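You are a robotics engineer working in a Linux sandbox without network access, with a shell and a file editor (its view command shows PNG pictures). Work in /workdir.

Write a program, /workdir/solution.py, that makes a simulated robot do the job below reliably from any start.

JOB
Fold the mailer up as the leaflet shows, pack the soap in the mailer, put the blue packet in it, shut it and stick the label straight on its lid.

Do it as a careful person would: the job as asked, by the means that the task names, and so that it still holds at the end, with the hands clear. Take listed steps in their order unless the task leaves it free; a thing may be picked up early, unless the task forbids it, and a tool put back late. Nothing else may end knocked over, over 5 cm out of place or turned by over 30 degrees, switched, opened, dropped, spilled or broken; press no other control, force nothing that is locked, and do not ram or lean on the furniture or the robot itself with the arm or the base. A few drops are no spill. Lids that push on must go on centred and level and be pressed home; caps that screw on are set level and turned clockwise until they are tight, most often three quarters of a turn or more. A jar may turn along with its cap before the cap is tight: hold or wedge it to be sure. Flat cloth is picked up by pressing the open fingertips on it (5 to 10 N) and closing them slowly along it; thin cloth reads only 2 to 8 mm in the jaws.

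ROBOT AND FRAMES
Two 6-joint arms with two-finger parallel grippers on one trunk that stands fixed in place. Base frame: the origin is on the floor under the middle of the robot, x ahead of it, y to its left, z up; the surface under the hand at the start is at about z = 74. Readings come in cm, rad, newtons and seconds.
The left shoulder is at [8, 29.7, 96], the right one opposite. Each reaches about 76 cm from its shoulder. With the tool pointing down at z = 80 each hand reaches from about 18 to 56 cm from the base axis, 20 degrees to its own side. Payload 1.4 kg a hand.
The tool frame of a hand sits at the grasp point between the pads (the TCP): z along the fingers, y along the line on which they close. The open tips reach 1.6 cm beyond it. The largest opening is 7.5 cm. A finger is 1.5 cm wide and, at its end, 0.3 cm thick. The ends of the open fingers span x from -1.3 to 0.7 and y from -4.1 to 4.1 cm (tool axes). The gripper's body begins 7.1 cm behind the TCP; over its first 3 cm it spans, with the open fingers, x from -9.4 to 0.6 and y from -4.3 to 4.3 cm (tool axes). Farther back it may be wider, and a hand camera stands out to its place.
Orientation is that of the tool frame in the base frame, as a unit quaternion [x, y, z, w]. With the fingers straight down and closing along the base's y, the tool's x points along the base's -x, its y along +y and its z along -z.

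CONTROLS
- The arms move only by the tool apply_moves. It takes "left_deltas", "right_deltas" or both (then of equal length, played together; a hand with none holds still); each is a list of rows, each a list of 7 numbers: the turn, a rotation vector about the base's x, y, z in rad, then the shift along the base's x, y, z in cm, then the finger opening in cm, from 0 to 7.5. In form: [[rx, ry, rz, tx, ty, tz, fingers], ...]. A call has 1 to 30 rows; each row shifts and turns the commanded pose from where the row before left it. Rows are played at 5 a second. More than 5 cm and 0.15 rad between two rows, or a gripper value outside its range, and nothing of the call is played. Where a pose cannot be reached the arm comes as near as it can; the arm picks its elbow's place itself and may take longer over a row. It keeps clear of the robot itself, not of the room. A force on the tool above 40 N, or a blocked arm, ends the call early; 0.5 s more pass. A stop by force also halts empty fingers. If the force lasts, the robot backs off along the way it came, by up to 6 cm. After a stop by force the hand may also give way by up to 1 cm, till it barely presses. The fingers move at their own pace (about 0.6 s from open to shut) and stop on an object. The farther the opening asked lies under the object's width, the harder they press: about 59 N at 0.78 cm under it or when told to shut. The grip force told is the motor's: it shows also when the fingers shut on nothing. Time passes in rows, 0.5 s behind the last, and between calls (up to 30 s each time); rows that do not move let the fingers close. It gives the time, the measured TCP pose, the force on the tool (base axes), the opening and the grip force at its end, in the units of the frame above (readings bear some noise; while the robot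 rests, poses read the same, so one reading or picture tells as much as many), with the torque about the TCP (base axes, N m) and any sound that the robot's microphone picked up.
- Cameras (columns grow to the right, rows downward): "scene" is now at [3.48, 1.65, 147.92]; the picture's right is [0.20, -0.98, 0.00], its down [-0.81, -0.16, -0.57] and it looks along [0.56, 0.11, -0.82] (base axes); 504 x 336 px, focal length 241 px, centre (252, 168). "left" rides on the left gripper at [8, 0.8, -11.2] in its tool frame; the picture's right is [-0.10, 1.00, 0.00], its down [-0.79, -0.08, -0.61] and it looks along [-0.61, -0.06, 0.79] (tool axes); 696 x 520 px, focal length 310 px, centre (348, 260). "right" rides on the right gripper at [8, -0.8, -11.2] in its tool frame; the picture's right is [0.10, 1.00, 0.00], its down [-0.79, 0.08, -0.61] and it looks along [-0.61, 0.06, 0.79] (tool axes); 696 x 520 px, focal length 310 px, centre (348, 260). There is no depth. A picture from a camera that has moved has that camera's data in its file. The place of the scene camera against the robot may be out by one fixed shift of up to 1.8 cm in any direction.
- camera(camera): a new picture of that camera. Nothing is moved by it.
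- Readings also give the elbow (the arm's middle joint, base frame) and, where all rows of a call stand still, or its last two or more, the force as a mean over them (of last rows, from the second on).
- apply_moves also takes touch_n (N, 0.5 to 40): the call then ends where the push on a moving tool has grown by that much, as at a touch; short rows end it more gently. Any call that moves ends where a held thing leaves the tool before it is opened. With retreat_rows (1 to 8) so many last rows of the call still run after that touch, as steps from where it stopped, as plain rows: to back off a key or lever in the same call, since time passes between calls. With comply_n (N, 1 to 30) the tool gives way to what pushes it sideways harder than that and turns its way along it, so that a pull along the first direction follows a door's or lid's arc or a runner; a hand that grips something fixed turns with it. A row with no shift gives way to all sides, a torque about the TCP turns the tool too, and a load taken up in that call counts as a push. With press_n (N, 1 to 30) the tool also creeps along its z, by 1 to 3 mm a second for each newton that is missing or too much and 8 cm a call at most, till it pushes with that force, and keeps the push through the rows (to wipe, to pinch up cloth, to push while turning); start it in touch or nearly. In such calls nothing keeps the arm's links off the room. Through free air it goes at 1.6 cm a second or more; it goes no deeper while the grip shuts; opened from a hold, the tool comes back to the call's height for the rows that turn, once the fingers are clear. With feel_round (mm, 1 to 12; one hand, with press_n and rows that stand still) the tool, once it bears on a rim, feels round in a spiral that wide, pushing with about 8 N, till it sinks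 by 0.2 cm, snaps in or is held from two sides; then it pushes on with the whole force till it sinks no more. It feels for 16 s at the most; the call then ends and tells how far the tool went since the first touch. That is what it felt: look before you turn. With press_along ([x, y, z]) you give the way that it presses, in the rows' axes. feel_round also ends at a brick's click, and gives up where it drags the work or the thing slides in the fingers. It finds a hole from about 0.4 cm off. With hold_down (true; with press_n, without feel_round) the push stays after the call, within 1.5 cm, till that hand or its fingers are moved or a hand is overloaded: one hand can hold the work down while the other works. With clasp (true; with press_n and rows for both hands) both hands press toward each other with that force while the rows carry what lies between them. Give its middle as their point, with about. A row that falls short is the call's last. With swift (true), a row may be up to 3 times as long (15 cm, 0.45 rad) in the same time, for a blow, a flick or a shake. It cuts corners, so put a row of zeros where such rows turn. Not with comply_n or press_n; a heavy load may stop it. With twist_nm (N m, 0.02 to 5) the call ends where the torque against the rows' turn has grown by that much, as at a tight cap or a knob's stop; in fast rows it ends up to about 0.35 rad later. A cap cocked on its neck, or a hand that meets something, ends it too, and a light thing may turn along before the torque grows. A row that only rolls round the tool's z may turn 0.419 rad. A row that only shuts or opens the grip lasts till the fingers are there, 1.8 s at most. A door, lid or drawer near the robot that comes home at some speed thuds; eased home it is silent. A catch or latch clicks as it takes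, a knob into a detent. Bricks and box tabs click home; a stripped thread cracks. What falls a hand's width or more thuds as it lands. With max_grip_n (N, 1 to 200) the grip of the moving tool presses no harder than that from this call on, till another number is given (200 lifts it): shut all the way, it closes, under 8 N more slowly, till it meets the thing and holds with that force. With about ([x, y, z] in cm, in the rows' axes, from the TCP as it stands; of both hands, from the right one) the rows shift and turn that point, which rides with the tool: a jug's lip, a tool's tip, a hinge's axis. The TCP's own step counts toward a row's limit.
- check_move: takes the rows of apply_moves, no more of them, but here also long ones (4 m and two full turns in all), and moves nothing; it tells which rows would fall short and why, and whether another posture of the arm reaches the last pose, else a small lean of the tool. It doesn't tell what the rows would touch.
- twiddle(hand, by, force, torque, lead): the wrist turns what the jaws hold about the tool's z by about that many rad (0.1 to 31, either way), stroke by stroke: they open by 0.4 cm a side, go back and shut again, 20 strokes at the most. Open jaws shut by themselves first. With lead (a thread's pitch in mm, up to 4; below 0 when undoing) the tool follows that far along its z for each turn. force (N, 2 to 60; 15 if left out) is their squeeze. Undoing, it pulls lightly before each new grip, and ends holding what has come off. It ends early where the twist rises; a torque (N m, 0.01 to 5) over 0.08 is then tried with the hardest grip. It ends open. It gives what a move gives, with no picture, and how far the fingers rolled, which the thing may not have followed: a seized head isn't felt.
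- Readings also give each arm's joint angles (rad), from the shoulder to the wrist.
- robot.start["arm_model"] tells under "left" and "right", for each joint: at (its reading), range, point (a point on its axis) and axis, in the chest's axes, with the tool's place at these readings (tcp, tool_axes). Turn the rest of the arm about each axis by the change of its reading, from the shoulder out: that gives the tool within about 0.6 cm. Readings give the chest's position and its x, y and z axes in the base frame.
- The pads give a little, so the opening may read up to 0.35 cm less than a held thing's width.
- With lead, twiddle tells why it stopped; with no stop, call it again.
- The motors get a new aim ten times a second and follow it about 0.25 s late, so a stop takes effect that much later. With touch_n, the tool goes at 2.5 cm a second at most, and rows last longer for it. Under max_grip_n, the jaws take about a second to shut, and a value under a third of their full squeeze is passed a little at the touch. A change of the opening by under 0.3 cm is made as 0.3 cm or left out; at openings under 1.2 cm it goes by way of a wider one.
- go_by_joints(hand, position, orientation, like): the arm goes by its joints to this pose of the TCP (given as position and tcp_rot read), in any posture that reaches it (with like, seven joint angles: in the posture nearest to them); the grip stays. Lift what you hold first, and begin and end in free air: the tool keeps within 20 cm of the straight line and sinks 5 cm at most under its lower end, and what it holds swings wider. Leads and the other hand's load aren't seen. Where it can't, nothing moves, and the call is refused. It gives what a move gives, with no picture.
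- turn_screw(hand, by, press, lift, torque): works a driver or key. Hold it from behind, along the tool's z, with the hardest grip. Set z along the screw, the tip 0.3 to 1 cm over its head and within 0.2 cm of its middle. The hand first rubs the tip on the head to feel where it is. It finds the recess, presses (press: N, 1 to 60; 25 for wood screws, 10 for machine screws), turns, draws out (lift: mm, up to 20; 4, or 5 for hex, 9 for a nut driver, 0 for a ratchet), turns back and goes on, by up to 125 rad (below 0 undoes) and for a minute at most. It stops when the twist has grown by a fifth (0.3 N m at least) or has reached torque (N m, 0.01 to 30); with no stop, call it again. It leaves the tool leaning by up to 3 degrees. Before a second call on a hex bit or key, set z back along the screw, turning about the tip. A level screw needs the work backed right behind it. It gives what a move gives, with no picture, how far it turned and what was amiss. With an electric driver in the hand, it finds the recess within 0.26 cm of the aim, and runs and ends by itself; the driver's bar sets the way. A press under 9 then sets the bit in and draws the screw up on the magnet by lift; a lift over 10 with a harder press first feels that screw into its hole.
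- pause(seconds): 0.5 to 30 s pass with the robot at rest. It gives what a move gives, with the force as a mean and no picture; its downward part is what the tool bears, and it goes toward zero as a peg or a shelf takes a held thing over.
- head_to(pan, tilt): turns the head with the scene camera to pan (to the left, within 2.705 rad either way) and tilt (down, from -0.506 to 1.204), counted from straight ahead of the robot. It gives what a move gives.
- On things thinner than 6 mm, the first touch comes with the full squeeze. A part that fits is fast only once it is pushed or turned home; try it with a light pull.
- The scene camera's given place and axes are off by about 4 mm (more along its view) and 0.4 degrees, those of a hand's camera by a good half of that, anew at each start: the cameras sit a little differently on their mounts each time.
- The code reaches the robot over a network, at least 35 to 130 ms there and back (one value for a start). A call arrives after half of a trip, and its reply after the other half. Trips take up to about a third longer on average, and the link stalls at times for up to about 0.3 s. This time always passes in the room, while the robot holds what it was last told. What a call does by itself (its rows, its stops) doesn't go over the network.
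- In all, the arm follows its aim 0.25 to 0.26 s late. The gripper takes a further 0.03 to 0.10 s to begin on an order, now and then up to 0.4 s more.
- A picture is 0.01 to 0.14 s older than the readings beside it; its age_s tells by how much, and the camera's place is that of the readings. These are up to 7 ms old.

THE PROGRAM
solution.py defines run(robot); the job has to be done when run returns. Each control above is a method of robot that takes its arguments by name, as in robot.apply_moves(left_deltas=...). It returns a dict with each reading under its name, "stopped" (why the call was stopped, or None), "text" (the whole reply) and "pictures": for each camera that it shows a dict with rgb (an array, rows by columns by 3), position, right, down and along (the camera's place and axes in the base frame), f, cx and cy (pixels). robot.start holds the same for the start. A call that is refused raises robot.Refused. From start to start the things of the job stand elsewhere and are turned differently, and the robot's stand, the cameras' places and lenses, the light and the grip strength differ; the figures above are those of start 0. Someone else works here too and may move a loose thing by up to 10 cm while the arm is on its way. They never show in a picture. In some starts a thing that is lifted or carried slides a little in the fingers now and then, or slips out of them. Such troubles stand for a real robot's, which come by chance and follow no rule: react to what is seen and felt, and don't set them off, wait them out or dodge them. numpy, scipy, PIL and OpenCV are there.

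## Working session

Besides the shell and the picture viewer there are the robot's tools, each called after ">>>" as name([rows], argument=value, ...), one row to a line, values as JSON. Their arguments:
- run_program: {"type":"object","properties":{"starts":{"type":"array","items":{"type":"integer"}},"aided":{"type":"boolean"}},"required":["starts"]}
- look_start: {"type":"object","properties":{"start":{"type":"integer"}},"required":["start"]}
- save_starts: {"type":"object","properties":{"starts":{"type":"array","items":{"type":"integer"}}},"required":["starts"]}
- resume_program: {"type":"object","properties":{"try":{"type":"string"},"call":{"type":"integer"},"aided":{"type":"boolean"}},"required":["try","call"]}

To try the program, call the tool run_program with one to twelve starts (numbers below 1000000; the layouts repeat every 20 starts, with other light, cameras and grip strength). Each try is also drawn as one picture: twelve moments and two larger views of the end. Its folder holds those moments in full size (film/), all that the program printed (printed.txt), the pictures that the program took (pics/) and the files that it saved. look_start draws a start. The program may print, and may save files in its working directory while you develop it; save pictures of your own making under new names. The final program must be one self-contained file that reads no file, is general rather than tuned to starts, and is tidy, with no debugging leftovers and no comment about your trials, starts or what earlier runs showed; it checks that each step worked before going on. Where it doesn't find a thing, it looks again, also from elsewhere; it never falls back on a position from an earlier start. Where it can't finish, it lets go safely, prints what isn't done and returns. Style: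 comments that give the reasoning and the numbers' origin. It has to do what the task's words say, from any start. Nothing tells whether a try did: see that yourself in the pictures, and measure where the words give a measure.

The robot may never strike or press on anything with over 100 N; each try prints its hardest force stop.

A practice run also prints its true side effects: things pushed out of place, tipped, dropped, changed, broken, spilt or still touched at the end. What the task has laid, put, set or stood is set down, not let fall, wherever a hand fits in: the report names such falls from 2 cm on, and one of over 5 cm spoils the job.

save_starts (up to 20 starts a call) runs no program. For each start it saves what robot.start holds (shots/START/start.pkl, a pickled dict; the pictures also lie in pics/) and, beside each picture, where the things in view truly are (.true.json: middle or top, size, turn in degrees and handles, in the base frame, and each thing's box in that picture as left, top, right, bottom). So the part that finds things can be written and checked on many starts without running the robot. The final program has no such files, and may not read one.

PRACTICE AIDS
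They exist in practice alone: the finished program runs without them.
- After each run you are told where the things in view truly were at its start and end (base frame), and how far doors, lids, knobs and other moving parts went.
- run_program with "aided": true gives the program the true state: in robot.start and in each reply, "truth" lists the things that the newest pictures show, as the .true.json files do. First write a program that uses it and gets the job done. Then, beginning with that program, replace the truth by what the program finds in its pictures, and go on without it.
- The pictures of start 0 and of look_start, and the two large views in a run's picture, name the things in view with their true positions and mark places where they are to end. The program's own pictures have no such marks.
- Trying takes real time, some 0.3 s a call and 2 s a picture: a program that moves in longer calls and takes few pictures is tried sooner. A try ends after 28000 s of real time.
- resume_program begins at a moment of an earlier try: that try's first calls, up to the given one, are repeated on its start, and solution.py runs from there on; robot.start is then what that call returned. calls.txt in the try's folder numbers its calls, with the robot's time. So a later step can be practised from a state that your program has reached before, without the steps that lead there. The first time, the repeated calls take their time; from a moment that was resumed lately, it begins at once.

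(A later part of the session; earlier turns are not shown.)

```bash
cd /workdir; cat dev/lib/g_pack.py dev/lib/h_main.py
```

```text
# --------------------------------------------------------------------------- packing

# For each of the goods: its place in the mailer, which leaves 1 cm to spare beside the lid's
# wings, and the direction and the width across which it is gripped.
GOODS = {"soap": (shift(-2.55, 0.2, CARD), 90, 5.2), "packet": (shift(4.6, 0.2, CARD) @ rz(90), 0, 6.0)}
GENTLE = 7.5        # newtons: holds a light carton without denting it


def look_for(rig, name):
    """Find the soap, the packet or the feeder from the head, turning it if need be."""
    for pan in PANS:
        view = rig.overview(pan)
        place = find_feeder(view) if name == "feeder" else find_goods(view, name, feeder=rig.blocks["feeder"])
        if place is not None:
            rig.blocks[name] = Block(place, SIZES[name])
            return
    raise Failed(f"the {name} is not in sight")


def carrying_ways(name, place, goals):
    """(cost, way) options: the hand before and at the thing's place, and over and at a goal."""
    _, across, width = GOODS[name]
    ways = []
    for yaw, pitch, lean in product((across, across + 180), (-30, -15, 0, 15, 22, 30, 38, 45), range(-10, 11, 5)):
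        z = 0.45 + 0.8 * abs(np.sin(np.radians(pitch))) + width / 2 * abs(np.sin(np.radians(lean)))
        G = hand(0, 0, z, yaw, lean, pitch)[0]
        ways += [(0.02 * abs(pitch - 10) + 0.08 * abs(lean),
                  [(place @ G @ shift(z=-6), 7.5), (place @ G, 7.5),
                   (shift(z=7.5) @ goal @ G, width + 0.6), (goal @ G, width + 0.6)]) for goal in goals]
    return ways


def draw_near(rig, name, place):
    """Draw a thing that is too far away to be gripped toward the arm, under a fingertip."""
    arm = rig.left
    toward = unit((arm.foot - place[:3, 3]) * [1, 1, 0])
    yaw, top = np.degrees(np.arctan2(toward[1], toward[0])) + 90, at(place, SIZES[name][2] * UP)
    way = rig.choose(arm, [
        (0.03 * pitch, [moved(shift(*offset), hand(*top, yaw, 0, pitch, 0, TOE))
                        for offset in (3 * UP, 0.3 * UP, 10 * toward + 0.3 * UP)]) for pitch in range(20, 70, 5)])
    rig.travel(arm, *way[0])
    rig.go(arm, *way[1], speed=6)
    rig.follow({arm: [STAY] * 5 + way[2:]}, 4, press_n=3, press_along=[0, 0, -1])
    rig.lift_off(arm)
    return shift(*9 * toward) @ place


def pick_up(rig, name, goals):
    """Take one of the goods with a grip that suits one of the goals. Returns the hand's pose there."""
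    arm, width = rig.left, GOODS[name][2]
    place = rig.blocks.pop(name).frame
    for _ in range(7):
        try:
            (before, _), (grip, _), _, (goal, _) = rig.choose(arm, carrying_ways(name, place, goals))
        except Failed:
            place = draw_near(rig, name, place)
            continue
        rig.travel(arm, before, 7.5)
        seen = find_goods(rig.look(arm), name, Grid(place[:2, 3], (16, 16), 0.25))
        if seen is None:
            raise Failed(f"the {name} is no longer there")
        if abs(yaw_of(inv(place) @ seen)) > 90:
            seen = seen @ rz(180)
        if alike(place, seen, 0.25, 3):         # twice the same: it is not being moved
            break
        place = seen
    else:
        raise Failed(f"the {name} cannot be got at")
    rig.settle(arm, blend(before, grip, 0.5))
    if rig.feel(arm, grip, 6, 2.5):
        raise Failed(f"a finger came down on the {name}")
    rig.follow({arm: [(None, 0)] * 10}, max_grip_n=GENTLE)
    if abs(arm.gap - width) > 0.7:
        raise Failed(f"the {name} was missed")
    arm.load = at(inv(grip), Block(place, SIZES[name]).corners())
    rig.go(arm, blend(before, grip, 0.4))
    return goal


def set_down(rig, name, goal, height):
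    """Lower what the left hand carries from this height, and let go if it gets down. Returns whether it did."""
    arm, width = rig.left, GOODS[name][2]
    rig.settle(arm, shift(z=height) @ goal, 0.15)
    if abs(arm.gap - width) > 0.7:
        arm.load = NO_LOAD
        raise Failed(f"the {name} slipped out of the fingers")
    rig.feel(arm, shift(z=-0.5) @ goal, 4, 2.5)
    down = arm.here[2, 3] < goal[2, 3] + 1.2        # it may have slid that far in the fingers
    if down:
        rig.follow({arm: [(None, width + 0.6)] * 2})
        arm.load = NO_LOAD
    rig.go(arm, shift(z=height) @ goal)
    return down


def is_packed(rig, view, name):
    frame = rig.mailer.frame
    seen = find_goods(view, name, Grid(frame[:2, 3], (12, 12), 0.25), CARD)
    return seen is not None and bool(np.all(np.abs(at(inv(frame), seen[:3, 3])[:2]) < (7.5, 4)))


def pack(rig, name):
    left = rig.left
    rig.rest(left)
    frame = rig.see(["lid"]).frame
    if is_packed(rig, rig.overview(), name):
        return
    look_for(rig, name)
    goal = inv(frame) @ pick_up(rig, name, [frame @ GOODS[name][0] @ rz(yaw) for yaw in (0, 180)])
    over = shift(0, -1.5, 8) @ goal         # a little toward the front, so as not to brush the lid
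    rig.travel(left, frame @ over, speed=15)
    for _ in range(3):
        frame = rig.see(["lid"]).frame
        rig.travel(left, frame @ over, speed=15)
        down = set_down(rig, name, frame @ goal, 5.8)
        rig.go(left, frame @ over)
        if down:
            break
    else:
        raise Failed(f"the {name} does not go in")
    if not is_packed(rig, rig.look(left), name):
        raise Failed(f"the {name} is not to be seen in the mailer")


# --------------------------------------------------------------------------- shutting

def fold_flaps(rig):
    """The right wing and the tuck flap, while the left hand steadies the lid."""
    take_lid(rig, LEVEL)
    for flap in ("wing+", "tuck"):
        fold_flap(rig, rig.right, flap, [])
    leave_lid(rig, LEVEL)


def fold_last_wing(rig):
    hold_front(rig, rig.right, 90, rig.sites["wing"])
    fold_flap(rig, rig.left, "wing+", ["lid"])
    rig.rest(rig.left)
    rig.carry(rig.right, front_grip(90), rig.sites["shut"])
    leave_front(rig, rig.right, 90)


def wedge(lid, lean, gap, pitch=48, below=2.6):
    """The fingers over the fold of the tuck flap, the rear one this far down the back of the lid."""
    P = folded(dict(back=90, lid=lid))["lid"]
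    return hand(*at(P, [1.5, TUCK_Y - below, 0]), 90, lean, pitch, gap, TOE, 1)


def wedge_entry(lid):
    """The open fingers above that fold, and then astride it."""
    astride = wedge(lid - 4, 20 - min(lid, 50), 3.6, below=2.3)
    return moved(shift(*at(rx(0.5 * lid), [0, 0.5, 4.5])), astride), astride


WATCHING = hand(14, -1, 23, 90, 0, 40)


def is_shut(rig):
    """A lid that has not caught springs back to 55 degrees, which shows only from the side."""
    rig.approach(rig.left, WATCHING)
    return rig.see(["lid"], [dict(lid=angle) for angle in (rig.mailer["lid"], 90, 55, 25)])["lid"] > 73


def shut_lid(rig):
    """Hold the tuck flap bent well in, so that it passes inside the front wall, and lower the lid."""
    right = rig.right
    for _ in range(2):
        if is_shut(rig):
            return
        lid = rig.mailer["lid"]
        rig.approach(right, wedge_entry(lid)[0])
    rig.engage(right)
    rig.move(right, wedge_entry(lid)[1:], 5)
    # A gap of 2.3 cm bends the flap to 140 degrees. Bent more, it would no longer spring out
    # against the front wall, and that is what keeps the lid shut.
    rig.move(right, [wedge(lid, 2 + 18 * k - min(lid, 50), 2.3 + 1.3 * k) for k in (0.75, 0.5, 0.25, 0)],
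             5, max_grip_n=40)
    rig.move(right, [wedge(angle, max(2 - angle, -47), 2.3) for angle in range(10, 81, 10) if angle > lid], 5)
    # The hand rolls off the flap about its rear fingertip, and presses the lid home with 20 N.
    rig.move(right, [wedge(82, -38, 2.9), wedge(82, -28, 3.4, 40), wedge(82, -12, 5, 30), wedge(83, 2, 5, 15),
                     wedge(88, 2, 5, 15)], 5)
    for angle in range(92, 108, 3):
        if right.force[2] < 18:
            rig.move(right, [wedge(angle, 2, 5, 15), STAY], 1)
    rig.wait(5)
    rig.move(right, [moved(shift(z=8), wedge(90, 2, 5, 15))], 5)
    right.anchor = None
    rig.expect(dict(lid=90))
    rig.rest(right)
    if not is_shut(rig):
        raise Failed("the lid did not stay shut")


# --------------------------------------------------------------------------- the label

LID_TOP = 5.6
ON_LID = shift(1.7, 0.15, LID_TOP)      # the label's middle, as the leaflet's view from above has it
HELD = 1.4                              # how much of its length is between the pads
LAY_SLOPE = 38                          # of the hand as it lays the label; flatter, the wrist meets the trunk


class LabelGrip:
    """The right hand's grip on the label's near end, in the label's frame.

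    finger is the one that goes underneath, and skew turns the hand in the label's plane.
    """

    def __init__(self, finger, skew):
        self.finger, self.skew = finger, skew

    def pose(self, y, z, slope, gap):
        """The lower fingertip at y, z from the near end, with the hand pointing down by slope."""
        return moved(shift(0, y - LABEL[1] / 2, z) @ rx(-slope) @ rz(self.skew),
                     hand(0, 0, 0, -90 * self.finger, 90 * self.finger, 0, gap, 0, self.finger))

    def raised(self, angle, slope=LAY_SLOPE, gap=0, radius=LABEL[1] - HELD):
        """The grip with the label raised by angle about its far end."""
        return self.pose(LABEL[1] - radius * np.cos(np.radians(angle)), radius * np.sin(np.radians(angle)), slope, gap)

    def peeling(self, slope):
        """The ways by which the lower finger hooks the free end, the fingers shut, and the label peels off."""
        c, s = 1.5 * np.cos(np.radians(slope)), 1.5 * np.sin(np.radians(slope))
        return ([self.pose(y, z, slope, 4) for y, z in ((c - 2.5, 1 - s), (c - 1, -s), (c + 0.1, -s), (HELD, 0))],
                [self.pose(HELD, 0.2, slope, gap) for gap in (3, 2, 1, 0, 0, 0, 0)],
                [self.raised(angle, slope, 0, radius)
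                 for angle, radius in ((14, 6.1), (29, 6.1), (43, 6.2), (52, 6.6), (54, 10))])

    def laying(self):
        """The hand over the lid, with the label's far end down, with all of it down, and drawn away."""
        return [moved(shift(z=2.5), self.raised(LAY_SLOPE)), self.raised(LAY_SLOPE), self.raised(8, gap=2),
                self.raised(5, gap=2, radius=9), self.raised(24, gap=2, radius=12)]


def lower_finger(rig):
    """The finger that the wrist's range lets pass under the label, as the feeder is turned."""
    x, y, _ = at(inv(rig.blocks["feeder"].frame), rig.right.foot)
    return 1 if np.degrees(np.arctan2(-x, -y)) > 28 else -1


def peel_label(rig):
    """Take the label off the feeder by the end that juts out. Returns the grip."""
    right, height = rig.right, SIZES["feeder"][2]
    for arm in rig.arms:
        rig.rest(arm)
    look_for(rig, "feeder")
    lid = rig.see().frame @ ON_LID
    label = rig.blocks["feeder"].frame @ inv(FEEDER_FROM_LABEL)
    for _ in range(4):
        options = {}
        for skew, slope in product(range(-15, 46, 10), range(45, 81, 5)):
            grip = LabelGrip(lower_finger(rig), lower_finger(rig) * skew)
            hook, _, peel = grip.peeling(slope)
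            options[grip, slope] = (0.03 * abs(slope - 60) + 0.02 * abs(skew - 15),
                                    placed(label @ shift(z=height), right, [hook[0], peel[-1]])
                                    + placed(lid, right, grip.laying()))
        way = rig.choose(right, options.values())
        grip, slope = next(key for key in options if options[key][1] is way)
        rig.travel(right, shift(z=2) @ way[0][0], 4)
        before, label = label, find_label(rig.look(right), label, height)
        if label is None:
            raise Failed("the label is not on the feeder")
        rig.blocks["feeder"].frame = label @ FEEDER_FROM_LABEL
        if alike(before, label, 0.3, 2):
            break
    right.anchor = label @ shift(z=height)
    hook, pinch, peel = grip.peeling(slope)
    rig.move(right, hook, 3)
    rig.move(right, pinch, 5, max_grip_n=30)
    rig.move(right, peel, 3)
    right.load = at(inv(grip.raised(0, 0)[0]), rectangle(LABEL))
    return grip


def label_slip(rig, grip):
    """How the label lies in the right hand, against how it should, as the left hand's camera sees it."""
    left, right = rig.arms
    plane, level = right.here @ inv(grip.raised(0, 0)[0]), shift(z=TABLE)
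    options = []
    for yaw, lean, pitch in product(range(-180, 180, 20), (-20, 0, 20), (0, 15, 30)):
        R = pose(hand(0, 0, 0, yaw, lean, pitch)[0][:3, :3], (0, 0, 0))
        sight = at(R, [-0.26, 0, 0.97])         # well clear of the fingers
        options.append((5 * sight @ plane[:3, 2] + 5, [(looking(left, R, plane[:3, 3] - 22 * sight), 0)]))
    rig.travel(left, *rig.choose(left, options, beside=[(right.here, 0)])[0])
    view = rig.look(left)
    view.camera = level @ inv(plane) @ view.camera
    seen = find_label(view, level, -0.2)        # it droops a little
    if seen is None and find_feeder(rig.overview()) is not None:
        right.load = NO_LOAD
        raise Failed("the label stayed on the feeder")
    return np.eye(4) if seen is None or alike(seen, level, 0.5, 2) else inv(level) @ seen


def lay_label(rig):
    """Lay the label down from its far end. It clings to the right hand unless the left one pins it."""
    left, right = rig.arms
    grip = peel_label(rig)
    way = grip.laying()
    rig.travel(right, *placed(rig.mailer.frame @ ON_LID, right, way)[0], speed=12)
    slip = label_slip(rig, grip)
    label = rig.see().frame @ ON_LID
    right.anchor = label @ inv(slip)
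    rig.travel(right, *placed(right.anchor, right, way)[0], speed=12)
    *pins, (waiting, _) = rig.choose(left, [
        (0.03 * np.hypot(lean, pitch - 12), [moved(P, hand(0, y, 0, yaw, lean, pitch, 0, TOE))
                                             for P, y in ((label, 2.8), (label, 1), (shift(0, 5, 5) @ label, 2.8))])
        for yaw, lean, pitch in product(range(-180, 180, 20), range(-30, 31, 15), (12, 25, 38, 50))],
        beside=placed(label, right, way[1:]))
    rig.travel(left, waiting, 0)
    rig.move(right, way[:2] + [grip.raised(angle) for angle in (29, 22, 15, 8)], 2.5)
    for T, _ in pins:
        rig.follow({left: [(shift(z=0.8) @ left.here, 0), (shift(z=0.8) @ T, 0)]})
        rig.feel(left, shift(z=-1.2) @ T, 8, 2)
    rig.go(left, shift(z=-0.3) @ left.here)
    rig.move(right, [(None, 1), (None, 2), STAY])
    rig.move(right, way[3:], 3)
    right.load, right.anchor = NO_LOAD, None
    rig.follow({left: [(shift(z=0.8) @ left.here, 0), (waiting, 0)]})
    rig.rest(right)


def label_on_lid(rig):
    """The label's pose on the shut lid."""
    rig.rest(rig.left)
    wanted = rig.see().frame @ ON_LID
    seen = find_label(rig.overview(), wanted, LID_TOP)
    if seen is None or not alike(seen, wanted, 1.5, 6):
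        raise Failed("the label does not lie straight on the lid")
    return seen @ shift(z=LID_TOP)


def press_label(rig):
    """Dab the label down along its middle and at its corners; rubbing would drag the mailer."""
    left = rig.left
    shut_lid(rig)
    label = label_on_lid(rig) @ shift(z=-CARD)
    points = [(1.4, 3.1), (-1.4, 3.1), (0, 1.9), (0, 0.6), (0, -0.6), (0, -1.9), (1.4, -3.1), (-1.4, -3.1)]
    way = rig.choose(left, [(cost, [(label @ shift(*point) @ inv(label) @ T, 0) for point in [(0, 0, 4)] + points])
                            for cost, T in pressing(label, [(0, 0)])])
    rig.travel(left, *way[0])
    for T, _ in way[1:]:
        rig.follow({left: [(shift(z=1) @ left.here, 0), (shift(z=0.8) @ T, 0)]})
        rig.feel(left, shift(z=-1.2) @ T, 8, 2)
    rig.lift_off(left, 4)
    if not is_shut(rig):
        raise Failed("the lid has come open")
    label_on_lid(rig)


# --------------------------------------------------------------------------- laying out the work

def stages(rig):
    """For each stage: where the mailer lies best for the arms on a bare table, how it is folded
    then, and the widest poses of the left and the right hand."""
    walls = dict(front=84, back=82)
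    ears = dict.fromkeys(("front", "back", "front ear-", "back ear-", "front ear+", "back ear+"), 90)
    side = {**ears, "side+": 90, "rim+": 90, "inner+": 90}
    tray = {**side, "side-": 90, "rim-": 90, "inner-": 90}
    pushes = {flap: flap_way(flap, walls if "ear" in flap else tray)[::3] for flap in PUSHES}
    ear_pushes = pushes["front ear+"] + pushes["back ear+"]

    def rolling(pivot):
        return [*side_entry(SPRUNG[0], pivot), under_side((60, 0, 0)), under_side(HALF_ROLLED), side_grip(4, 9)]

    return {
        "lift": ((33.5, 5, -60), {}, [scoop(0.7, 0), scoop(1.5, 1, 0, True), scoop(-1.3, 0, 70, True)],
                 [under_front(25, -2, 4, 1.2, -10), under_front(25, 2.7, 3.8, 0.2, -20)]),
        "walls": ((34.5, 5, -99), dict(front=86), [BESIDE_LID[0], BESIDE_LID[-1], behind_lid(90), behind_lid(148)],
                  [moved(shift(y=-2), front_grip(96, 5)), front_grip(146, 0, 4.2, 4.5, 35),
                   hand(17.5, 0, CARD, 90, 0, 12, 2.5)]),
        "ears-": ((39, 4, -90), walls, ear_pushes, [front_grip(84, 4)]),
        "ears+": ((39, 4, -90), walls, [front_grip(84, 4)], ear_pushes),
        "side+": ((39, 4, -90), ears, [front_grip(78, 4), lid_grip(STEEP, 4, 7, 70)], rolling(-20)),
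        "side-": ((39, 4, -90), side, rolling(-9.5), [side_grip(0)]),
        "pack": ((39, 4, -90), tray, [lid_grip(LEVEL), lid_grip(LEVEL, 4, 8), hand(-4.6, 0, 1, 90, 0, 30, 6)],
                 [side_grip(4, 9)] + pushes["wing+"] + pushes["tuck"]),
        "wing": ((39, 4, -90), tray, pushes["wing+"], [front_grip(90)]),
        "shut": ((39, 4, -90), tray, [WATCHING],
                 [front_grip(90), *wedge_entry(0), wedge(50, -47, 2.3), wedge(80, -47, 2.3), wedge(90, 2, 5, 15)]
                 + [moved(ON_LID, grip) for grip in LabelGrip(lower_finger(rig), 20 * lower_finger(rig)).laying()]),
    }


def over_table(rig, points):
    """How far the outermost of the points is within the table's edge."""
    return min(cv2.pointPolygonTest(rig.table, (float(x), float(y)), True) for x, y, _ in points)


def choose_site(rig, best_place, angles, *grips):
    """The place nearest to the best one at which mailer and hands keep clear of what stands about."""
    edge = at(shift(z=-TABLE), Mailer(0, 0, 0).changed(angles).balls()[:, :3])
    fixed = [block for name, block in rig.blocks.items() if name not in GOODS]

    def rooms(site):
        yield over_table(rig, at(site, rectangle((2 * SIDE_X, 2 * WALL_Y)))) + 1
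        balls = as_balls(at(site, edge))
        yield min(block.gaps(balls).min() for block in fixed) - 1
        for arm, way in zip(rig.arms, grips):
            for T, gap in placed(site, arm, way):
                yield 25 * arm.slack(T) - 1.5
                balls = arm_balls(arm, T, gap)
                yield min(TRUNK.gaps(balls).min() - 1.5, *(block.gaps(balls).min() - 0.5 for block in fixed))

    offsets = np.array(list(product(range(-8, 9, 1), range(-12, 21, 2), range(-24, 25, 4))))
    costs = np.linalg.norm(offsets * [0.1, 0.05, 0.04], axis=1)
    best, chosen = -np.inf, None
    for k in np.argsort(costs):
        site, room = on_table(*(offsets[k] + best_place)), 1.5
        for each in rooms(site) if room - costs[k] > best else ():
            room = min(room, each)
            if room - costs[k] <= best:
                break
        if room - costs[k] > best:
            best, chosen = room - costs[k], site
    return chosen


def survey(rig):
    """Calibrate, find everything on the table, and decide where each stage is to be done."""
    rig.mailer, rig.blocks = None, {}
    rig.mailer = calibrate(rig)
    view = rig.overview()
    rig.table = table_outline(view)
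    for name in ("feeder", *GOODS):
        look_for(rig, name)
    for k, block in enumerate(find_clutter(view, rig.mailer, list(rig.blocks.values()))):
        rig.blocks[f"thing {k + 1}"] = block
    rig.sites = {name: choose_site(rig, *stage) for name, stage in stages(rig).items()}


def work_area(rig):
    """Balls on all that the mailer and the hands will sweep close over the table."""
    balls = [rig.mailer.moved(blank_frame(row)).balls() for row in blank_way(rig, rig.sites["lift"])[1::2]]
    for name, (_, angles, *grips) in stages(rig).items():
        balls.append(rig.mailer.moved(rig.sites[name]).changed(angles).balls())
        balls += [arm_balls(arm, *grip) for arm, way in zip(rig.arms, grips)
                  for grip in placed(rig.sites[name], arm, way)]
    balls = np.vstack(balls)
    return balls[balls[:, 2] - balls[:, 3] < TABLE + 5]


def make_room(rig):
    """Put the goods aside if they lie where the mailer is to be folded."""
    left = rig.left
    rig.see()
    area = work_area(rig)
    for name in GOODS:
        look_for(rig, name)
        if rig.blocks[name].gaps(area).min() > 2:
            continue
        spots = np.array([(x, y, TABLE, 0) for x in range(22, 53) for y in range(20, 64)
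                          if 22 < np.hypot(x - left.foot[0], y - left.foot[1]) < 46])
        room = np.min([ball_gaps(spots, area), [over_table(rig, [spot[:3]]) + 2 for spot in spots]]
                      + [block.gaps(spots) for other, block in rig.blocks.items() if other != name], axis=0)
        x, y = spots[np.argmax(np.minimum(room, 9) - 0.02 * np.hypot(spots[:, 0] - 36, spots[:, 1] - 32)), :2]
        goal = pick_up(rig, name, [on_table(x, y, yaw) for yaw in range(0, 360, 45)])
        rig.travel(left, shift(z=3.5) @ goal, speed=15)
        if not set_down(rig, name, goal, 3.5):
            raise Failed(f"something is in the way of the {name}")
        rig.rest(left)
        look_for(rig, name)


# --------------------------------------------------------------------------- the job

STEPS = (
    ("finding the things", survey),
    ("making room", make_room),
    ("folding the front wall", fold_front),
    ("folding the back wall", fold_back),
    ("folding the left ears", lambda rig: fold_ears(rig, rig.left)),
    ("folding the right ears", lambda rig: fold_ears(rig, rig.right)),
    ("locking the right side", first_side),
    ("locking the left side", second_side),
    ("packing the soap", lambda rig: pack(rig, "soap")),
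    ("packing the blue packet", lambda rig: pack(rig, "packet")),
    ("folding the right wing and the tuck flap", fold_flaps),
    ("folding the left wing", fold_last_wing),
    ("shutting the lid", shut_lid),
    ("laying the label on the lid", lay_label),
    ("pressing the label down", press_label),
)


def let_go(rig):
    """Set down what is carried, free both hands and take them out of the way."""
    for arm in rig.arms:
        arm.command = arm.reading.copy()
        if len(arm.load):
            rig.feel(arm, shift(z=TABLE + TIP - arm.here[2, 3]) @ arm.here, 4, 2.5)
        if arm.gap > arm.gap_command + CARD / 2:
            rig.follow({arm: [(None, min(arm.gap + 1.5, 7.5))] * 2})
    for arm in rig.arms:
        if arm.anchor is not None or rig.clearance(arm, arm_balls(arm, arm.here, arm.gap)) < 1:
            back = [shift(z=0.3 * d) @ arm.here @ shift(z=-d) for d in range(1, 8)]
            rig.follow({arm: [(T, None) for T in back if arm.slack(T) > 0] + [STAY]}, 5)
        arm.command, arm.anchor, arm.load = arm.reading.copy(), None, NO_LOAD
    for arm in rig.arms:
        try:
            rig.rest(arm)
        except Failed as why:
            print(f"The {arm.name} hand stays where it is: {why}.")


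def attempt(rig, name, step):
    for _ in range(4):
        try:
            step(rig)
            return True
        except (Failed, rig.robot.Refused) as why:
            print(f"Trouble in {name}: {why}.")
            let_go(rig)
    return False


def run(robot):
    rig = Rig(robot)
    for k, (name, step) in enumerate(STEPS):
        if not attempt(rig, name, step):
            print("Not done: " + ", ".join(name for name, _ in STEPS[k:]) + ".")
            return
    print("The mailer is folded, packed, shut and labelled.")
```

```bash
cd /workdir; cat dev/lib/f_tray.py
```

```text
# --------------------------------------------------------------------------- folding the tray
# A crease springs back to about 0.6 of the angle at which it has been held for some seconds. So
# each flap is folded to about 140 degrees, and then stands nearly square.

MIDDLE = np.array([0.0, 3.84, 0.0])     # of the smallest circle round the flat blank
WALLS = ("front", "back")


def arc(x, crease, radius, angle, toward=1):
    """A point of a wall that is folded by angle about its crease at y = crease."""
    a = np.radians(angle)
    return x, crease + toward * radius * np.cos(a), CARD / 2 + radius * np.sin(a)


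def keyed(key, table):
    """Interpolate the columns of a table whose first column is the key."""
    keys, *columns = np.array(table, float).T
    return [np.interp(key, keys, column) for column in columns]


def pressing(frame, points, gap=0.0):
    """(cost, pose) options for pressing on card at these points.

    Pitched by 12 degrees, the hand has its wrist over the fingertips and does not give way.
    """
    tilts = [(0, 12), (0, 19), (0, 6), (0, 26)] + ([] if gap else [(7, 12), (-7, 12)])
    return [(0.04 * np.hypot(lean, pitch - 12) + 0.15 * k, frame @ hand(x, y, CARD, yaw, lean, pitch, gap, TOE)[0])
            for k, (x, y) in enumerate(points) for yaw in range(-180, 180, 15) for lean, pitch in tilts]


def hold(rig, arm, points, gap, force, beside=(), lid_angles=(), height=3.0):
    """Pin the blank to the table at one of the points, clear of the other hand and of the lid."""
    options = [(cost, [(T, gap)]) for cost, T in pressing(rig.mailer.frame, points, gap)]
    states = [rig.mailer.changed(dict(back=angle, rock=0)) for angle in lid_angles]
    (T, _), = rig.choose(arm, options, states, placed(rig.mailer.frame, rig.other(arm), beside))
    rig.travel(arm, shift(z=height) @ T, gap)
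    rig.go(arm, shift(z=0.3) @ T, speed=6)
    rig.press(arm, force)
    rig.expect(dict(rock=0))


def blank_way(rig, goal):
    """Rows of (x, y, yaw) of the blank's middle that take it to goal past the feeder and the clutter."""
    start, end = (np.r_[at(F, MIDDLE)[:2], yaw_of(F)] for F in (rig.mailer.frame, goal))
    edge = at(inv(rig.mailer.frame), rig.mailer.balls()[:, :3])
    fixed = [block for name, block in rig.blocks.items() if name not in GOODS]
    ways = []
    for spin in np.array([0, 360, -360]) + wrap(end[2] - start[2]):
        last = np.r_[end[:2], start[2] + spin]
        ways.append([start, last])
        for x in range(-8, 9, 4):           # or by way of a place with room to turn
            for y in range(-12, 17, 4):
                pivot = end[:2] + [x, y]
                ways.append([start, np.r_[pivot, start[2]], np.r_[pivot, last[2]], last])
    best = (np.inf, None)
    for way in ways:
        legs = np.linalg.norm(np.diff(way, axis=0) * [1, 1, 0.2], axis=1)
        if legs.sum() < best[0]:
            rows = np.vstack([np.linspace(a, b, int(leg / 1.5) + 2)[1:] for a, b, leg in zip(way, way[1:], legs)])
            points = np.vstack([at(blank_frame(row), edge) for row in rows])
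            room = min(block.gaps(as_balls(points)).min() for block in fixed)
            cost = legs.sum() + 20 * max(1.5 - room, 0)
            if cost < best[0]:
                best = (cost, np.vstack([start, rows]))
    return best[1]


def blank_frame(row):
    return on_table(*row) @ shift(*-MIDDLE)


def slide_blank(rig):
    """Slide and turn the flat blank, under a fingertip of each hand, to where the folding begins."""
    goal = rig.sites["lift"]
    for _ in range(15):
        off = inv(goal) @ rig.see().frame
        if np.linalg.norm(at(off, MIDDLE) - MIDDLE) < 1.5 and abs(yaw_of(off)) < 5:
            return
        rows = blank_way(rig, goal)
        rows = rows[:max(np.count_nonzero(np.abs(rows[:, 2] - rows[0, 2]) < 55), 2)]
        while not drag(rig, rows):
            if len(rows) == 2:
                raise Failed("the blank is out of reach")
            rows = rows[:len(rows) // 2 + 1]
    raise Failed("the blank does not follow the hands")


def drag(rig, rows):
    """One stroke along these rows, if the hands can make it."""
    # The wrists trail by about 1 cm (7 degrees of a turn), and the blank turns less than the hands do.
    ahead = rows - rows[0]
    rows = rows + ahead * [0.08, 0.08, 0.35] + np.clip(ahead * [1, 1, 2], [-1, -1, -7], [1, 1, 7])
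    frames = [blank_frame(rows[k]) for k in np.unique(np.linspace(0, len(rows) - 1, 7).round().astype(int))]
    mailers = [rig.mailer.moved(frame) for frame in frames]
    ways = {}
    for arm in rig.arms:
        # All within 9.5 cm of the middle is card. A far blank is taken by its near half.
        bearing = arm.side * (90 + np.clip(4 * (rows[0, 0] - 40), 0, 32)) - ahead[-1, 2] / 2
        point = rows[0, :2] + at(rz(bearing), [9.5, 0, 0])[:2]
        options = [(cost, [(shift(z=0.3) @ frame @ inv(frames[0]) @ T, 0) for frame in frames])
                   for cost, T in pressing(shift(z=TABLE), [point])]
        try:
            ways[arm] = rig.choose(arm, options, mailers, ways.get(rig.left, ()))
        except Failed:
            return False
    for arm in rig.arms:
        rig.travel(arm, shift(z=2.7) @ ways[arm][0][0], 0)
        rig.engage(arm)
    if np.linalg.norm(rig.see().frame[:3, 3] - frames[0][:3, 3]) < 1:      # else it has been moved meanwhile
        rig.follow({arm: way[:1] for arm, way in ways.items()})
        rig.follow({arm: [STAY] * 5 + way[1:] + [STAY] for arm, way in ways.items()}, 4,
                   press_n=5, press_along=[0, 0, -1])
        rig.follow({arm: [(shift(z=3) @ arm.here, 0)] for arm in rig.arms})
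        rig.mailer = rig.mailer.moved(blank_frame(rows[0] + ahead[-1]))
    for arm in rig.arms:
        arm.command, arm.anchor = arm.reading.copy(), None
    return True


def scoop(out, z, angle=0, under=False):
    """The outer finger at the tuck flap's side edge, with the lid raised by angle.

    Upright, its pad lifts the edge by friction; leaning, it is a wedge that slips under the edge.
    """
    edge = shift(*arc(7.72, WALL_Y, 17.75, angle)) @ shift(z=-CARD / 2)
    if under:
        return moved(edge, hand(out + 1, 0, z + 1.09, 0, 42, 12 + 0.4 * angle, 5, TOE, 1, 1.5))
    return moved(edge, hand(out, 0, z, 4, 8, 0, 5, HEEL, 1))


BENT = 19       # a lid bent up this far can rock the front edge high enough for a finger to pass under


def lift_lid(rig):
    """Nothing of the flat blank can be gripped: first bend its whole lid up off the table."""
    left, right = rig.arms
    if rig.mailer["back"] > BENT:
        return
    slide_blank(rig)
    rig.approach(left, scoop(0.7, 3))
    rig.engage(left)
    hold(rig, right, [(3, 0.5), (5, 0)], 7, 30,
         [scoop(0, 0), scoop(0, 0, 34)] + [scoop(0, 0, angle, True) for angle in (30, 50, 70)], [65])
    rig.see()
    rig.engage(left)
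    # The fingertip has to pass a hair over the table, so feel where that is.
    rig.move(left, [scoop(0.7, 0.6)])
    rig.settle(left, placed(left.anchor, left, [scoop(0.7, 0.6)])[0][0])
    rig.feel(left, shift(z=-1.3) @ left.aim, 4, 0.7)
    z = rig.fingertip(left, HEEL, 1)[2]
    # Aiming 1.8 cm into the edge presses it with about 6 N. Past 14 degrees the crease takes a
    # set, and the edge then stays about 1 cm over the table.
    rig.move(left, [scoop(0.7, z + 0.03), scoop(0.05, z + 0.03), scoop(-1.8, z + 0.12)], 1.5)
    rig.move(left, [scoop(-1.8, z + 0.12, angle) for angle in (10, 25, 34)], 4)
    rig.move(left, [scoop(-1.8, z, 25), scoop(0, z, 20), scoop(1.5, z, 20)], 5)
    rig.move(left, [scoop(1.5, z + 1, 0, True), scoop(1, z + 0.15, 0, True)]
             + [scoop(-1.3, z + 0.15, angle, True) for angle in range(0, 71, 10)] + [STAY] * 4)
    rig.move(left, [scoop(-1.3, z + 0.15, angle, True) for angle in (58, 46, 34, 22)]
             + [scoop(1.5, z, 22, True), scoop(3, z, 28, True)])
    left.anchor = None
    rig.see(["back"], [dict(back=24), dict(back=3)])
    rig.lift_off(right, 6)
    if rig.mailer["back"] <= BENT:
        raise Failed("the lid did not come up")


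def under_front(rock, depth, gap, out, lean):
    """The lower finger reaching under the front wall's edge, with the blank rocked back."""
    grip = hand(*arc(4.5, WALL_Y, 15.55, rock, -1), 90, lean + min(rock - 24, 0), 35, gap, 0, -1, depth / 0.82)
    return moved(shift(0.7 * depth, -out), grip)


def front_grip(angle, gap=0, radius=2.6, x=5.0, pitch=30):
    """The fingers astride the front wall, which is folded by angle."""
    return hand(*arc(x, -WALL_Y, radius, angle, -1), 90, angle - 90, pitch, gap)


def see_walls(rig):
    """Look at the blank, which lies on its floor or has rocked back onto its bent lid."""
    return rig.see([*WALLS, "rock"], [dict(front=front, rock=rock) for front in (rig.mailer["front"], 30)
                                      for rock in (0, rig.mailer["back"])])


def fold_front(rig):
    """Pressing the bent lid flat rocks the front wall off the table; pinch it and fold it over."""
    left, right = rig.arms
    if see_walls(rig)["front"] > 60:
        return
    lift_lid(rig)
    bend = rig.mailer["back"]
    rig.approach(right, under_front(bend, -2, 4, 1.2, -10))
    rig.engage(right)
    (T, _), = rig.choose(left, [(cost, [(T, 0)]) for cost, T in pressing(rig.mailer.frame, [(-4, 17)])],
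                         [rig.mailer.changed(dict(back=0, rock=0))], [(right.here, 4)])
    rig.travel(left, shift(*(8 * UP - rig.mailer.frame[:3, 1])) @ T, 0)
    rig.go(left, shift(z=0.3) @ T, speed=6)
    rig.engage(left)
    rig.expect(dict(rock=bend))
    rock = rig.see(["back", "rock"])["rock"]
    rig.engage(right)
    rig.move(right, [under_front(rock, 0.8, 4, 1.2, -10), under_front(rock, 2.7, 3.8, 0.2, -20)])
    rig.lift_off(left, 9)
    rig.approach(left, hand(22, 12, 12, 0, 20, 15))
    rig.pinch(right, 25, "front wall")

    def grip(angle, radius, gap=0):
        return front_grip(angle, gap, radius, 4.5, 35)

    right.anchor = right.anchor @ shift(y=1.5)
    rig.move(right, [grip(70, 4.2), grip(90, 4.2)])
    rig.mailer = rig.mailer.moved(right.anchor).changed(dict(front=86, rock=0))
    rig.carry(right, grip(90, 4.2), rig.sites["walls"])
    # With the crease set down on the table, the floor lies against it and the wall folds.
    rig.feel(right, shift(z=-2.7) @ right.aim, 5, 1.5)
    radius = rig.fingertip(right)[2] - CARD / 2
    rig.move(right, [grip(angle, radius) for angle in (102, 110, 122, 130, 138, 146)])
    rig.wait(10)
    rig.move(right, [grip(angle, radius) for angle in (130, 110, 88)])
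    rig.move(right, [(None, 6.5), STAY])        # wide, for the lid's weight rocks the blank back again
    rig.move(right, [grip(92, 11, 6.5)])
    right.anchor = None
    if see_walls(rig)["front"] <= 60:
        raise Failed("the front wall did not stay up")


def behind_lid(angle, x=5.5):
    """The shut fingers under the lid and back wall, which are folded as one by angle."""
    radius, lean, pitch = (np.interp(angle, *keys) for keys in (
        ([100, 130], [15.6, 11]), ([30, 130], [48, 8]), ([30, 80], [15, 0])))
    return hand(*arc(x, WALL_Y, radius, angle), 0, lean, pitch, 0, TOE)


BESIDE_LID = [hand(x, 22, z, 0, 48, 15, 0, TOE) for x, z in ((11, 4), (9.5, 2), (5.5, 2))]


def fold_back(rig):
    left, right = rig.arms
    if see_walls(rig)["back"] > 72:
        return
    rig.approach(left, BESIDE_LID[0])
    rig.engage(left)
    hold(rig, right, [(17.5, 0), (18.5, -2)], 2.5, 25, [behind_lid(angle) for angle in (60, 90, 120, 148)],
         range(60, 141, 10), 3 + 0.12 * rig.mailer["rock"])
    rig.see(WALLS)
    rig.engage(left)
    rig.move(left, BESIDE_LID + [behind_lid(angle) for angle in range(28, 149, 10)], 8)
    rig.wait(10)
    rig.move(left, [behind_lid(angle) for angle in range(140, 55, -10)], 8)
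    left.anchor = None
    rig.see(WALLS, [dict(back=82), dict(back=55), {}])
    rig.lift_off(right)
    if rig.mailer["back"] < 72:
        raise Failed("the back wall did not stay up")


def take_front(rig, arm):
    for _ in range(2):
        frame = rig.see(loose_creases(rig)).frame
        above, astride = rig.choose(arm, [          # near the trunk, the hand has to lean away from it
            (0.08 * lean, placed(frame @ shift(y=-0.5 - 0.07 * lean), arm,
                                 [front_grip(90 + lean, 5, radius) for radius in (7.5, 2.6)])) for lean in (0, 6, 12)])
        rig.travel(arm, *above)
    rig.engage(arm)
    rig.go(arm, *astride, speed=6)
    rig.pinch(arm, 25, "front wall")


def hold_front(rig, arm, angle, site):
    """Take the mailer to a site by its front wall, and hold it down there."""
    if arm.anchor is None:
        take_front(rig, arm)
    rig.move(arm, [front_grip(angle)])
    rig.carry(arm, front_grip(angle), site)
    rig.move(arm, [moved(shift(z=-0.3), front_grip(angle))])
    rig.expect(dict(front=angle))


def leave_front(rig, arm, angle):
    rig.move(arm, [front_grip(angle), front_grip(angle, 3)])
    rig.move(arm, [front_grip(angle, 3, 8)])
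    arm.anchor = None


def loose_creases(rig):
    """The creases that stand wherever they have sprung back to. A locked side holds the walls square."""
    return () if rig.mailer["inner+"] > 89 else WALLS


def pushing(panel, angles, point, attitude):
    """The shut fingers against a panel's outer face, their tip over a point of the flat blank."""
    P = folded(angles)[panel]
    T = hand(*at(P, [*point, 0]), *attitude)[0]
    balls = HAND_BALLS[HAND_BALLS[:, 4] != 0]
    p = at(inv(P) @ T, balls[:, :3])
    normals, offsets = PANEL_SIDES[panel]
    over = (p[:, :2] @ normals.T - offsets).max(1) < 0.5 * balls[:, 3]
    return shift(*-P[:3, 2] * np.max((p[:, 2] + balls[:, 3])[over], initial=0)) @ T, 0


# For each flap: where to push it, from which side the hand comes, and rows of (flap's angle, yaw,
# lean, pitch) that keep the hand clear of the lid and of the other hand. The ears are pushed low:
# higher up, the push would tip their wall and not fold them.
PUSHES = {
    "back ear+": ((13.0, 6.5), (3, 0, 2.5), [(-15, 10, 42, 0), (0, 10, 42, 0), (50, 3, 34, 29), (95, -4, 33, 32),
                                            (142, -4, 29, 39)]),
    "front ear+": ((13.0, -6.6), (3, 0, 2.5), [(-15, 34, 33, 21), (0, 34, 33, 21), (50, 33, 18, 21),
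                                              (95, 35, 10, 40), (142, 70, 10, 40)]),
    "wing+": ((11.9, 15.3), (3, 0, 1), [(-18, 95, 8, 42), (0, 95, 8, 42), (50, 95, -5, 42), (95, 95, -36, 42),
                                       (142, 85, -55, 42)]),
    "tuck": ((3, 24.1), (1, 0, 2.5), [(-10, 90, -35, 30), (36, 90, -35, 30), (80, 90, -12, 30),
                                      (142, 90, -30, 30)]),
}


def flap_way(flap, angles):
    """The fingers' way to a flap and round with it, with the other creases at these angles."""
    point, side, attitudes = PUSHES[flap]
    creases = {name: angles.get(name, 0) for name in (*WALLS, "lid")}
    way = [pushing(flap, {**creases, flap: angle}, point, keyed(angle, attitudes))
           for angle in (attitudes[0][0], *range(0, 150, 18))]
    return [moved(shift(*side), way[0])] + way


def fold_flap(rig, arm, flap, loose):
    """Fold an ear, a wing or the tuck flap, at this hand's end, while the other hand holds on."""
    name = flap.replace("+", arm.end)
    if rig.mailer[name] > 65:
        return
    rig.approach(arm, flap_way(flap, rig.mailer.state)[0])
    way = flap_way(flap, rig.see(loose).state)
    rig.engage(arm)
    rig.move(arm, way[:3], 7)
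    if "ear" in flap:
        rig.move(arm, way[3:], 7)
    elif not rig.push(arm, placed(arm.anchor, arm, way[3:])):       # a long crease holds the wrist back
        raise Failed(f"the {flap.strip('+')} does not give")
    rig.wait(6)
    rig.move(arm, way[:4:-1] + [moved(shift(*1.3 * np.array(PUSHES[flap][1])), way[5])], 8)
    arm.anchor = None
    if rig.see(loose, [{name: 84}, {name: 30}, {}])[name] < 65:
        raise Failed(f"the {flap.strip('+')} did not stay folded")


def fold_ears(rig, arm):
    """Fold in the two ears at this hand's end, while the other hand holds the front wall."""
    holder = rig.other(arm)
    hold_front(rig, holder, 84, rig.sites["ears" + arm.end])
    for ear in ("back ear+", "front ear+"):
        fold_flap(rig, arm, ear, ["back"])
    if arm is rig.left:         # else the holder stays for the side wall
        leave_front(rig, holder, 84)


def lid_grip(pitch, gap=0, out=0, back=90):
    """The fingers round the upright lid, coming from the side across the flat wing."""
    return moved(shift(y=WALL_Y) @ rx(back - 90), hand(6.3 + out, 0, 9.3 + 0.5 * out, 90, 0, pitch, gap))


STEEP, LEVEL = 55, 72       # pitches of that grip: steep, it holds better but pinches the tuck flap too


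def take_lid(rig, pitch):
    """Pinch the lid with the left hand, stand it upright and hold the mailer down by it."""
    left = rig.left
    for _ in range(2):
        back = rig.see(loose_creases(rig))["back"]
        rig.approach(left, lid_grip(pitch, 4, 7, back))
    rig.engage(left)
    rig.move(left, [lid_grip(pitch, 4, 0, back)], 8)
    rig.pinch(left, 40, "lid")
    rig.move(left, [lid_grip(pitch), moved(shift(z=-0.5), lid_grip(pitch))], 4)
    rig.expect(dict(back=90, lid=0))


def leave_lid(rig, pitch):
    rig.move(rig.left, [lid_grip(pitch), STAY, (None, 4), STAY, lid_grip(pitch, 4, 8)], 8)
    rig.left.anchor = None


# --------------------------------------------------------------------------- the double side walls
# A side has three creases: under its outer wall, under its narrow rim and under its inner wall.

LOCKED = (90, 81, 99)
SPRUNG = [(0, 0, 0), (25, 0, 0), (52, 0, 0), (52, 35, 10), (52, 55, 20), (52, 52, 64)]  # let go at any stage
HALF_ROLLED = (92, 60, 20)
TIPPED = 14                 # how far the mailer is tipped to get a finger under a flat side
# Rows of (sum of the three angles, the hand's lean, pitch and gap, how far out on the blank the
# inner fingertip is, and how far under the card). At first the side's edge rests on that finger's
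# back; later its tip pushes, and the hand opens so that the other comes down behind the outer wall.
ROLLING = [(0, 65, 3, 0, 17.9, 2.8), (60, 28, 9, 1, 18.2, 1.2), (90, 15, 13, 4.3, 18.5, 0.5),
           (110, 13, 15, 6.5, 18.7, 0.25), (150, 8, 18, 6.5, 19.1, 0.25), (200, 8, 22, 6.5, 19.1, 0.25),
           (245, 0, 24, 4.5, 19.1, 0.25)]


def side_creases(angles, end="+"):
    return {name + end: angle for name, angle in zip(("side", "rim", "inner"), angles)}


def under_side(angles, clear=0.0):
    """The inner finger under a side's far end."""
    lean, pitch, gap, out, under = keyed(sum(angles), ROLLING)
    return hand(*at(folded(side_creases(angles))["inner+"], [out, -2, -under - clear]), 0, lean, pitch, gap, 0, -1)


def tilt(angle, pivot):
    """Raises the +x end by angle about the line x = pivot."""
    return shift(x=pivot) @ ry(-angle) @ shift(x=-pivot)


def side_entry(angles, pivot):
    """The fingers' way in under the tipped mailer's side, low enough to pass however it sags."""
    low = moved(tilt(TIPPED, pivot), under_side(angles, 2.8))
    return drawn_back(low, 5.5), low


def round_side(angle, gap):
    """The fingers round a side that has been rolled but is not locked, its outer wall at angle."""
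    return moved(tilt(angle - 92, SIDE_X), hand(7.3, -2, 4, 0, 8, 22, gap))


def side_grip(gap, z=2.3):
    """The fingers astride a side's double wall."""
    return hand(9.0, -1.6, z, 0, 0, 24, gap)


def see_side(rig, arm, *likely):
    """The angles of the side at this hand's end."""
    mailer = rig.see(loose_creases(rig), [side_creases(angles, arm.end) for angles in (*likely, *SPRUNG, LOCKED)])
    return np.array([mailer[name] for name in side_creases(LOCKED, arm.end)])


def roll(rig, arm, angles, *stages):
    """Lead the side's far end on from these angles through the stages. Returns the last angles."""
    for stage in np.maximum(angles, stages):
        rig.move(arm, [under_side(between) for between in np.linspace(angles, stage, 7)[1:]])
        angles = stage
    return angles


def raise_side(rig, arm, angles, holding, pivot):
    """Stand a side's outer wall up and begin to roll the rest over. Returns its angles.

    The other hand tips the mailer about x = pivot, so that this one can get under the side.
    holding(k) is its grip, from k = 0 (tipped) to 1 (down again).
    """
    holder = rig.other(arm)
    rolled = sum(angles) > 150      # a finger under its end would then push the outer wall outward
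    entry = (drawn_back(round_side(angles[0], 7), 5), round_side(angles[0], 7)) if rolled else side_entry(angles, pivot)
    rig.approach(arm, entry[0])
    rig.see(loose_creases(rig))
    rig.engage(arm)
    if rolled:
        rig.move(holder, [holding(1)], 5)
        rig.move(arm, [*entry] + [round_side(angle, 4.8) for angle in np.linspace(angles[0], 92, 5)])
        return np.r_[92, angles[1:]]

    def together(k):
        return (moved(tilt(TIPPED * (1 - k), pivot), under_side(np.maximum(angles, (10 + 50 * k, 0, 0)))),
                moved(tilt(-TIPPED * (1 - k), -pivot), holding(k)))

    under, held = zip(*map(together, np.linspace(0, 1, 5)))
    rig.move(holder, held[:1], 5)
    rig.move(arm, [*entry, under[0]])
    rig.follow({arm: placed(arm.anchor, arm, under[1:]), holder: placed(holder.anchor, holder, held[1:])}, 6)
    if holder.gap < CARD / 2:
        raise Failed("the mailer slipped out of the fingers")
    angles = roll(rig, arm, np.maximum(angles, (60, 0, 0)), (92, 15, 12), HALF_ROLLED)
    if see_side(rig, arm, angles)[0] < 70:
        raise Failed("a side wall did not come up")
    return angles


def lock_side(rig, arm, angles):
    """Roll the inner wall down, and squeeze the double wall until its tab clicks into the floor's slot.

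    A hard squeeze drags the tab across the floor, but tilts the rim; under a light one the rim can
    settle, and a push down seats the tab.
    """
    heard = rig.clicks
    rig.engage(arm)
    roll(rig, arm, angles, (92, 92, 30), (92, 92, 65))
    for _ in range(4):
        for gap, z in ((3, 1.9), (2.2, 1.8), (1.2, 2.2)):
            if gap < arm.gap_command:
                rig.move(arm, [side_grip(gap, z), STAY], 3, max_grip_n=45)
        rig.move(arm, [side_grip(0)] + [STAY] * 8, 4, max_grip_n=7)
        if arm.gap < 2 * CARD:
            raise Failed("a side wall got away")
        for z in (1.8, 1.3, 0.8):
            if rig.clicks == heard:
                rig.move(arm, [side_grip(0, z), STAY], 2)
        rig.move(arm, [(None, 1.6)])
        rig.move(arm, [side_grip(1.6)], 4)
        if rig.clicks > heard:
            return
    # Let it spring open between the fingers, or it would cling to them.
    rig.move(arm, [round_side(92, 4.8), round_side(52, 4.8), round_side(52, 7), drawn_back(round_side(52, 7), 5)])
    rig.expect(side_creases(SPRUNG[-1], arm.end))
    raise Failed("a side wall did not click into the floor")


def expect_locked(rig, arm):
    rig.expect(dict.fromkeys((*WALLS, "front ear" + arm.end, "back ear" + arm.end), 90))
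    rig.expect(side_creases(LOCKED, arm.end))


def first_side(rig):
    left, right = rig.arms
    angles = see_side(rig, right)
    if tuple(angles) != LOCKED:
        hold_front(rig, left, 84, rig.sites["side+"])
        # Lifted, the mailer hangs from its front wall at 78 degrees. Set down, that wall is pressed
        # down and square; its ear then rubs on the outer wall and keeps it so.
        angles = raise_side(rig, right, angles,
                            lambda k: moved(tilt(1.5 * k, 20), front_grip(78 if k == 0 else 84 + 7 * k)), -20)
        rig.expect({"front": 90, **side_creases(angles)})
        leave_front(rig, left, 90)
        take_lid(rig, STEEP)        # while the back wall leans, its ear's corner stands in the rim's way
        lock_side(rig, right, angles)
        rig.pinch(right, 15, "side wall")
        leave_lid(rig, STEEP)
    expect_locked(rig, right)


def second_side(rig):
    left, right = rig.arms
    rig.approach(left, hand(22, -2, 16, 0, 25, 10))
    angles = see_side(rig, left)
    if right.anchor is None:
        rig.approach(right, side_grip(4, 9))
        rig.see()
        rig.engage(right)
        rig.move(right, [side_grip(4, 9), side_grip(4)])
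        rig.pinch(right, 15, "side wall")
    if tuple(angles) != LOCKED:
        rig.carry(right, side_grip(0), rig.sites["side-"])
        lock_side(rig, left, raise_side(rig, left, angles, lambda k: side_grip(0, 2.3 - 0.3 * k), -9.5))
        leave_side(rig, left)
    expect_locked(rig, left)
    rig.carry(right, side_grip(0), rig.sites["pack"])
    leave_side(rig, right)


def leave_side(rig, arm):
    rig.move(arm, [(None, 4)])
    rig.move(arm, [side_grip(4, 9)])
    arm.anchor = None
    rig.rest(arm)
```

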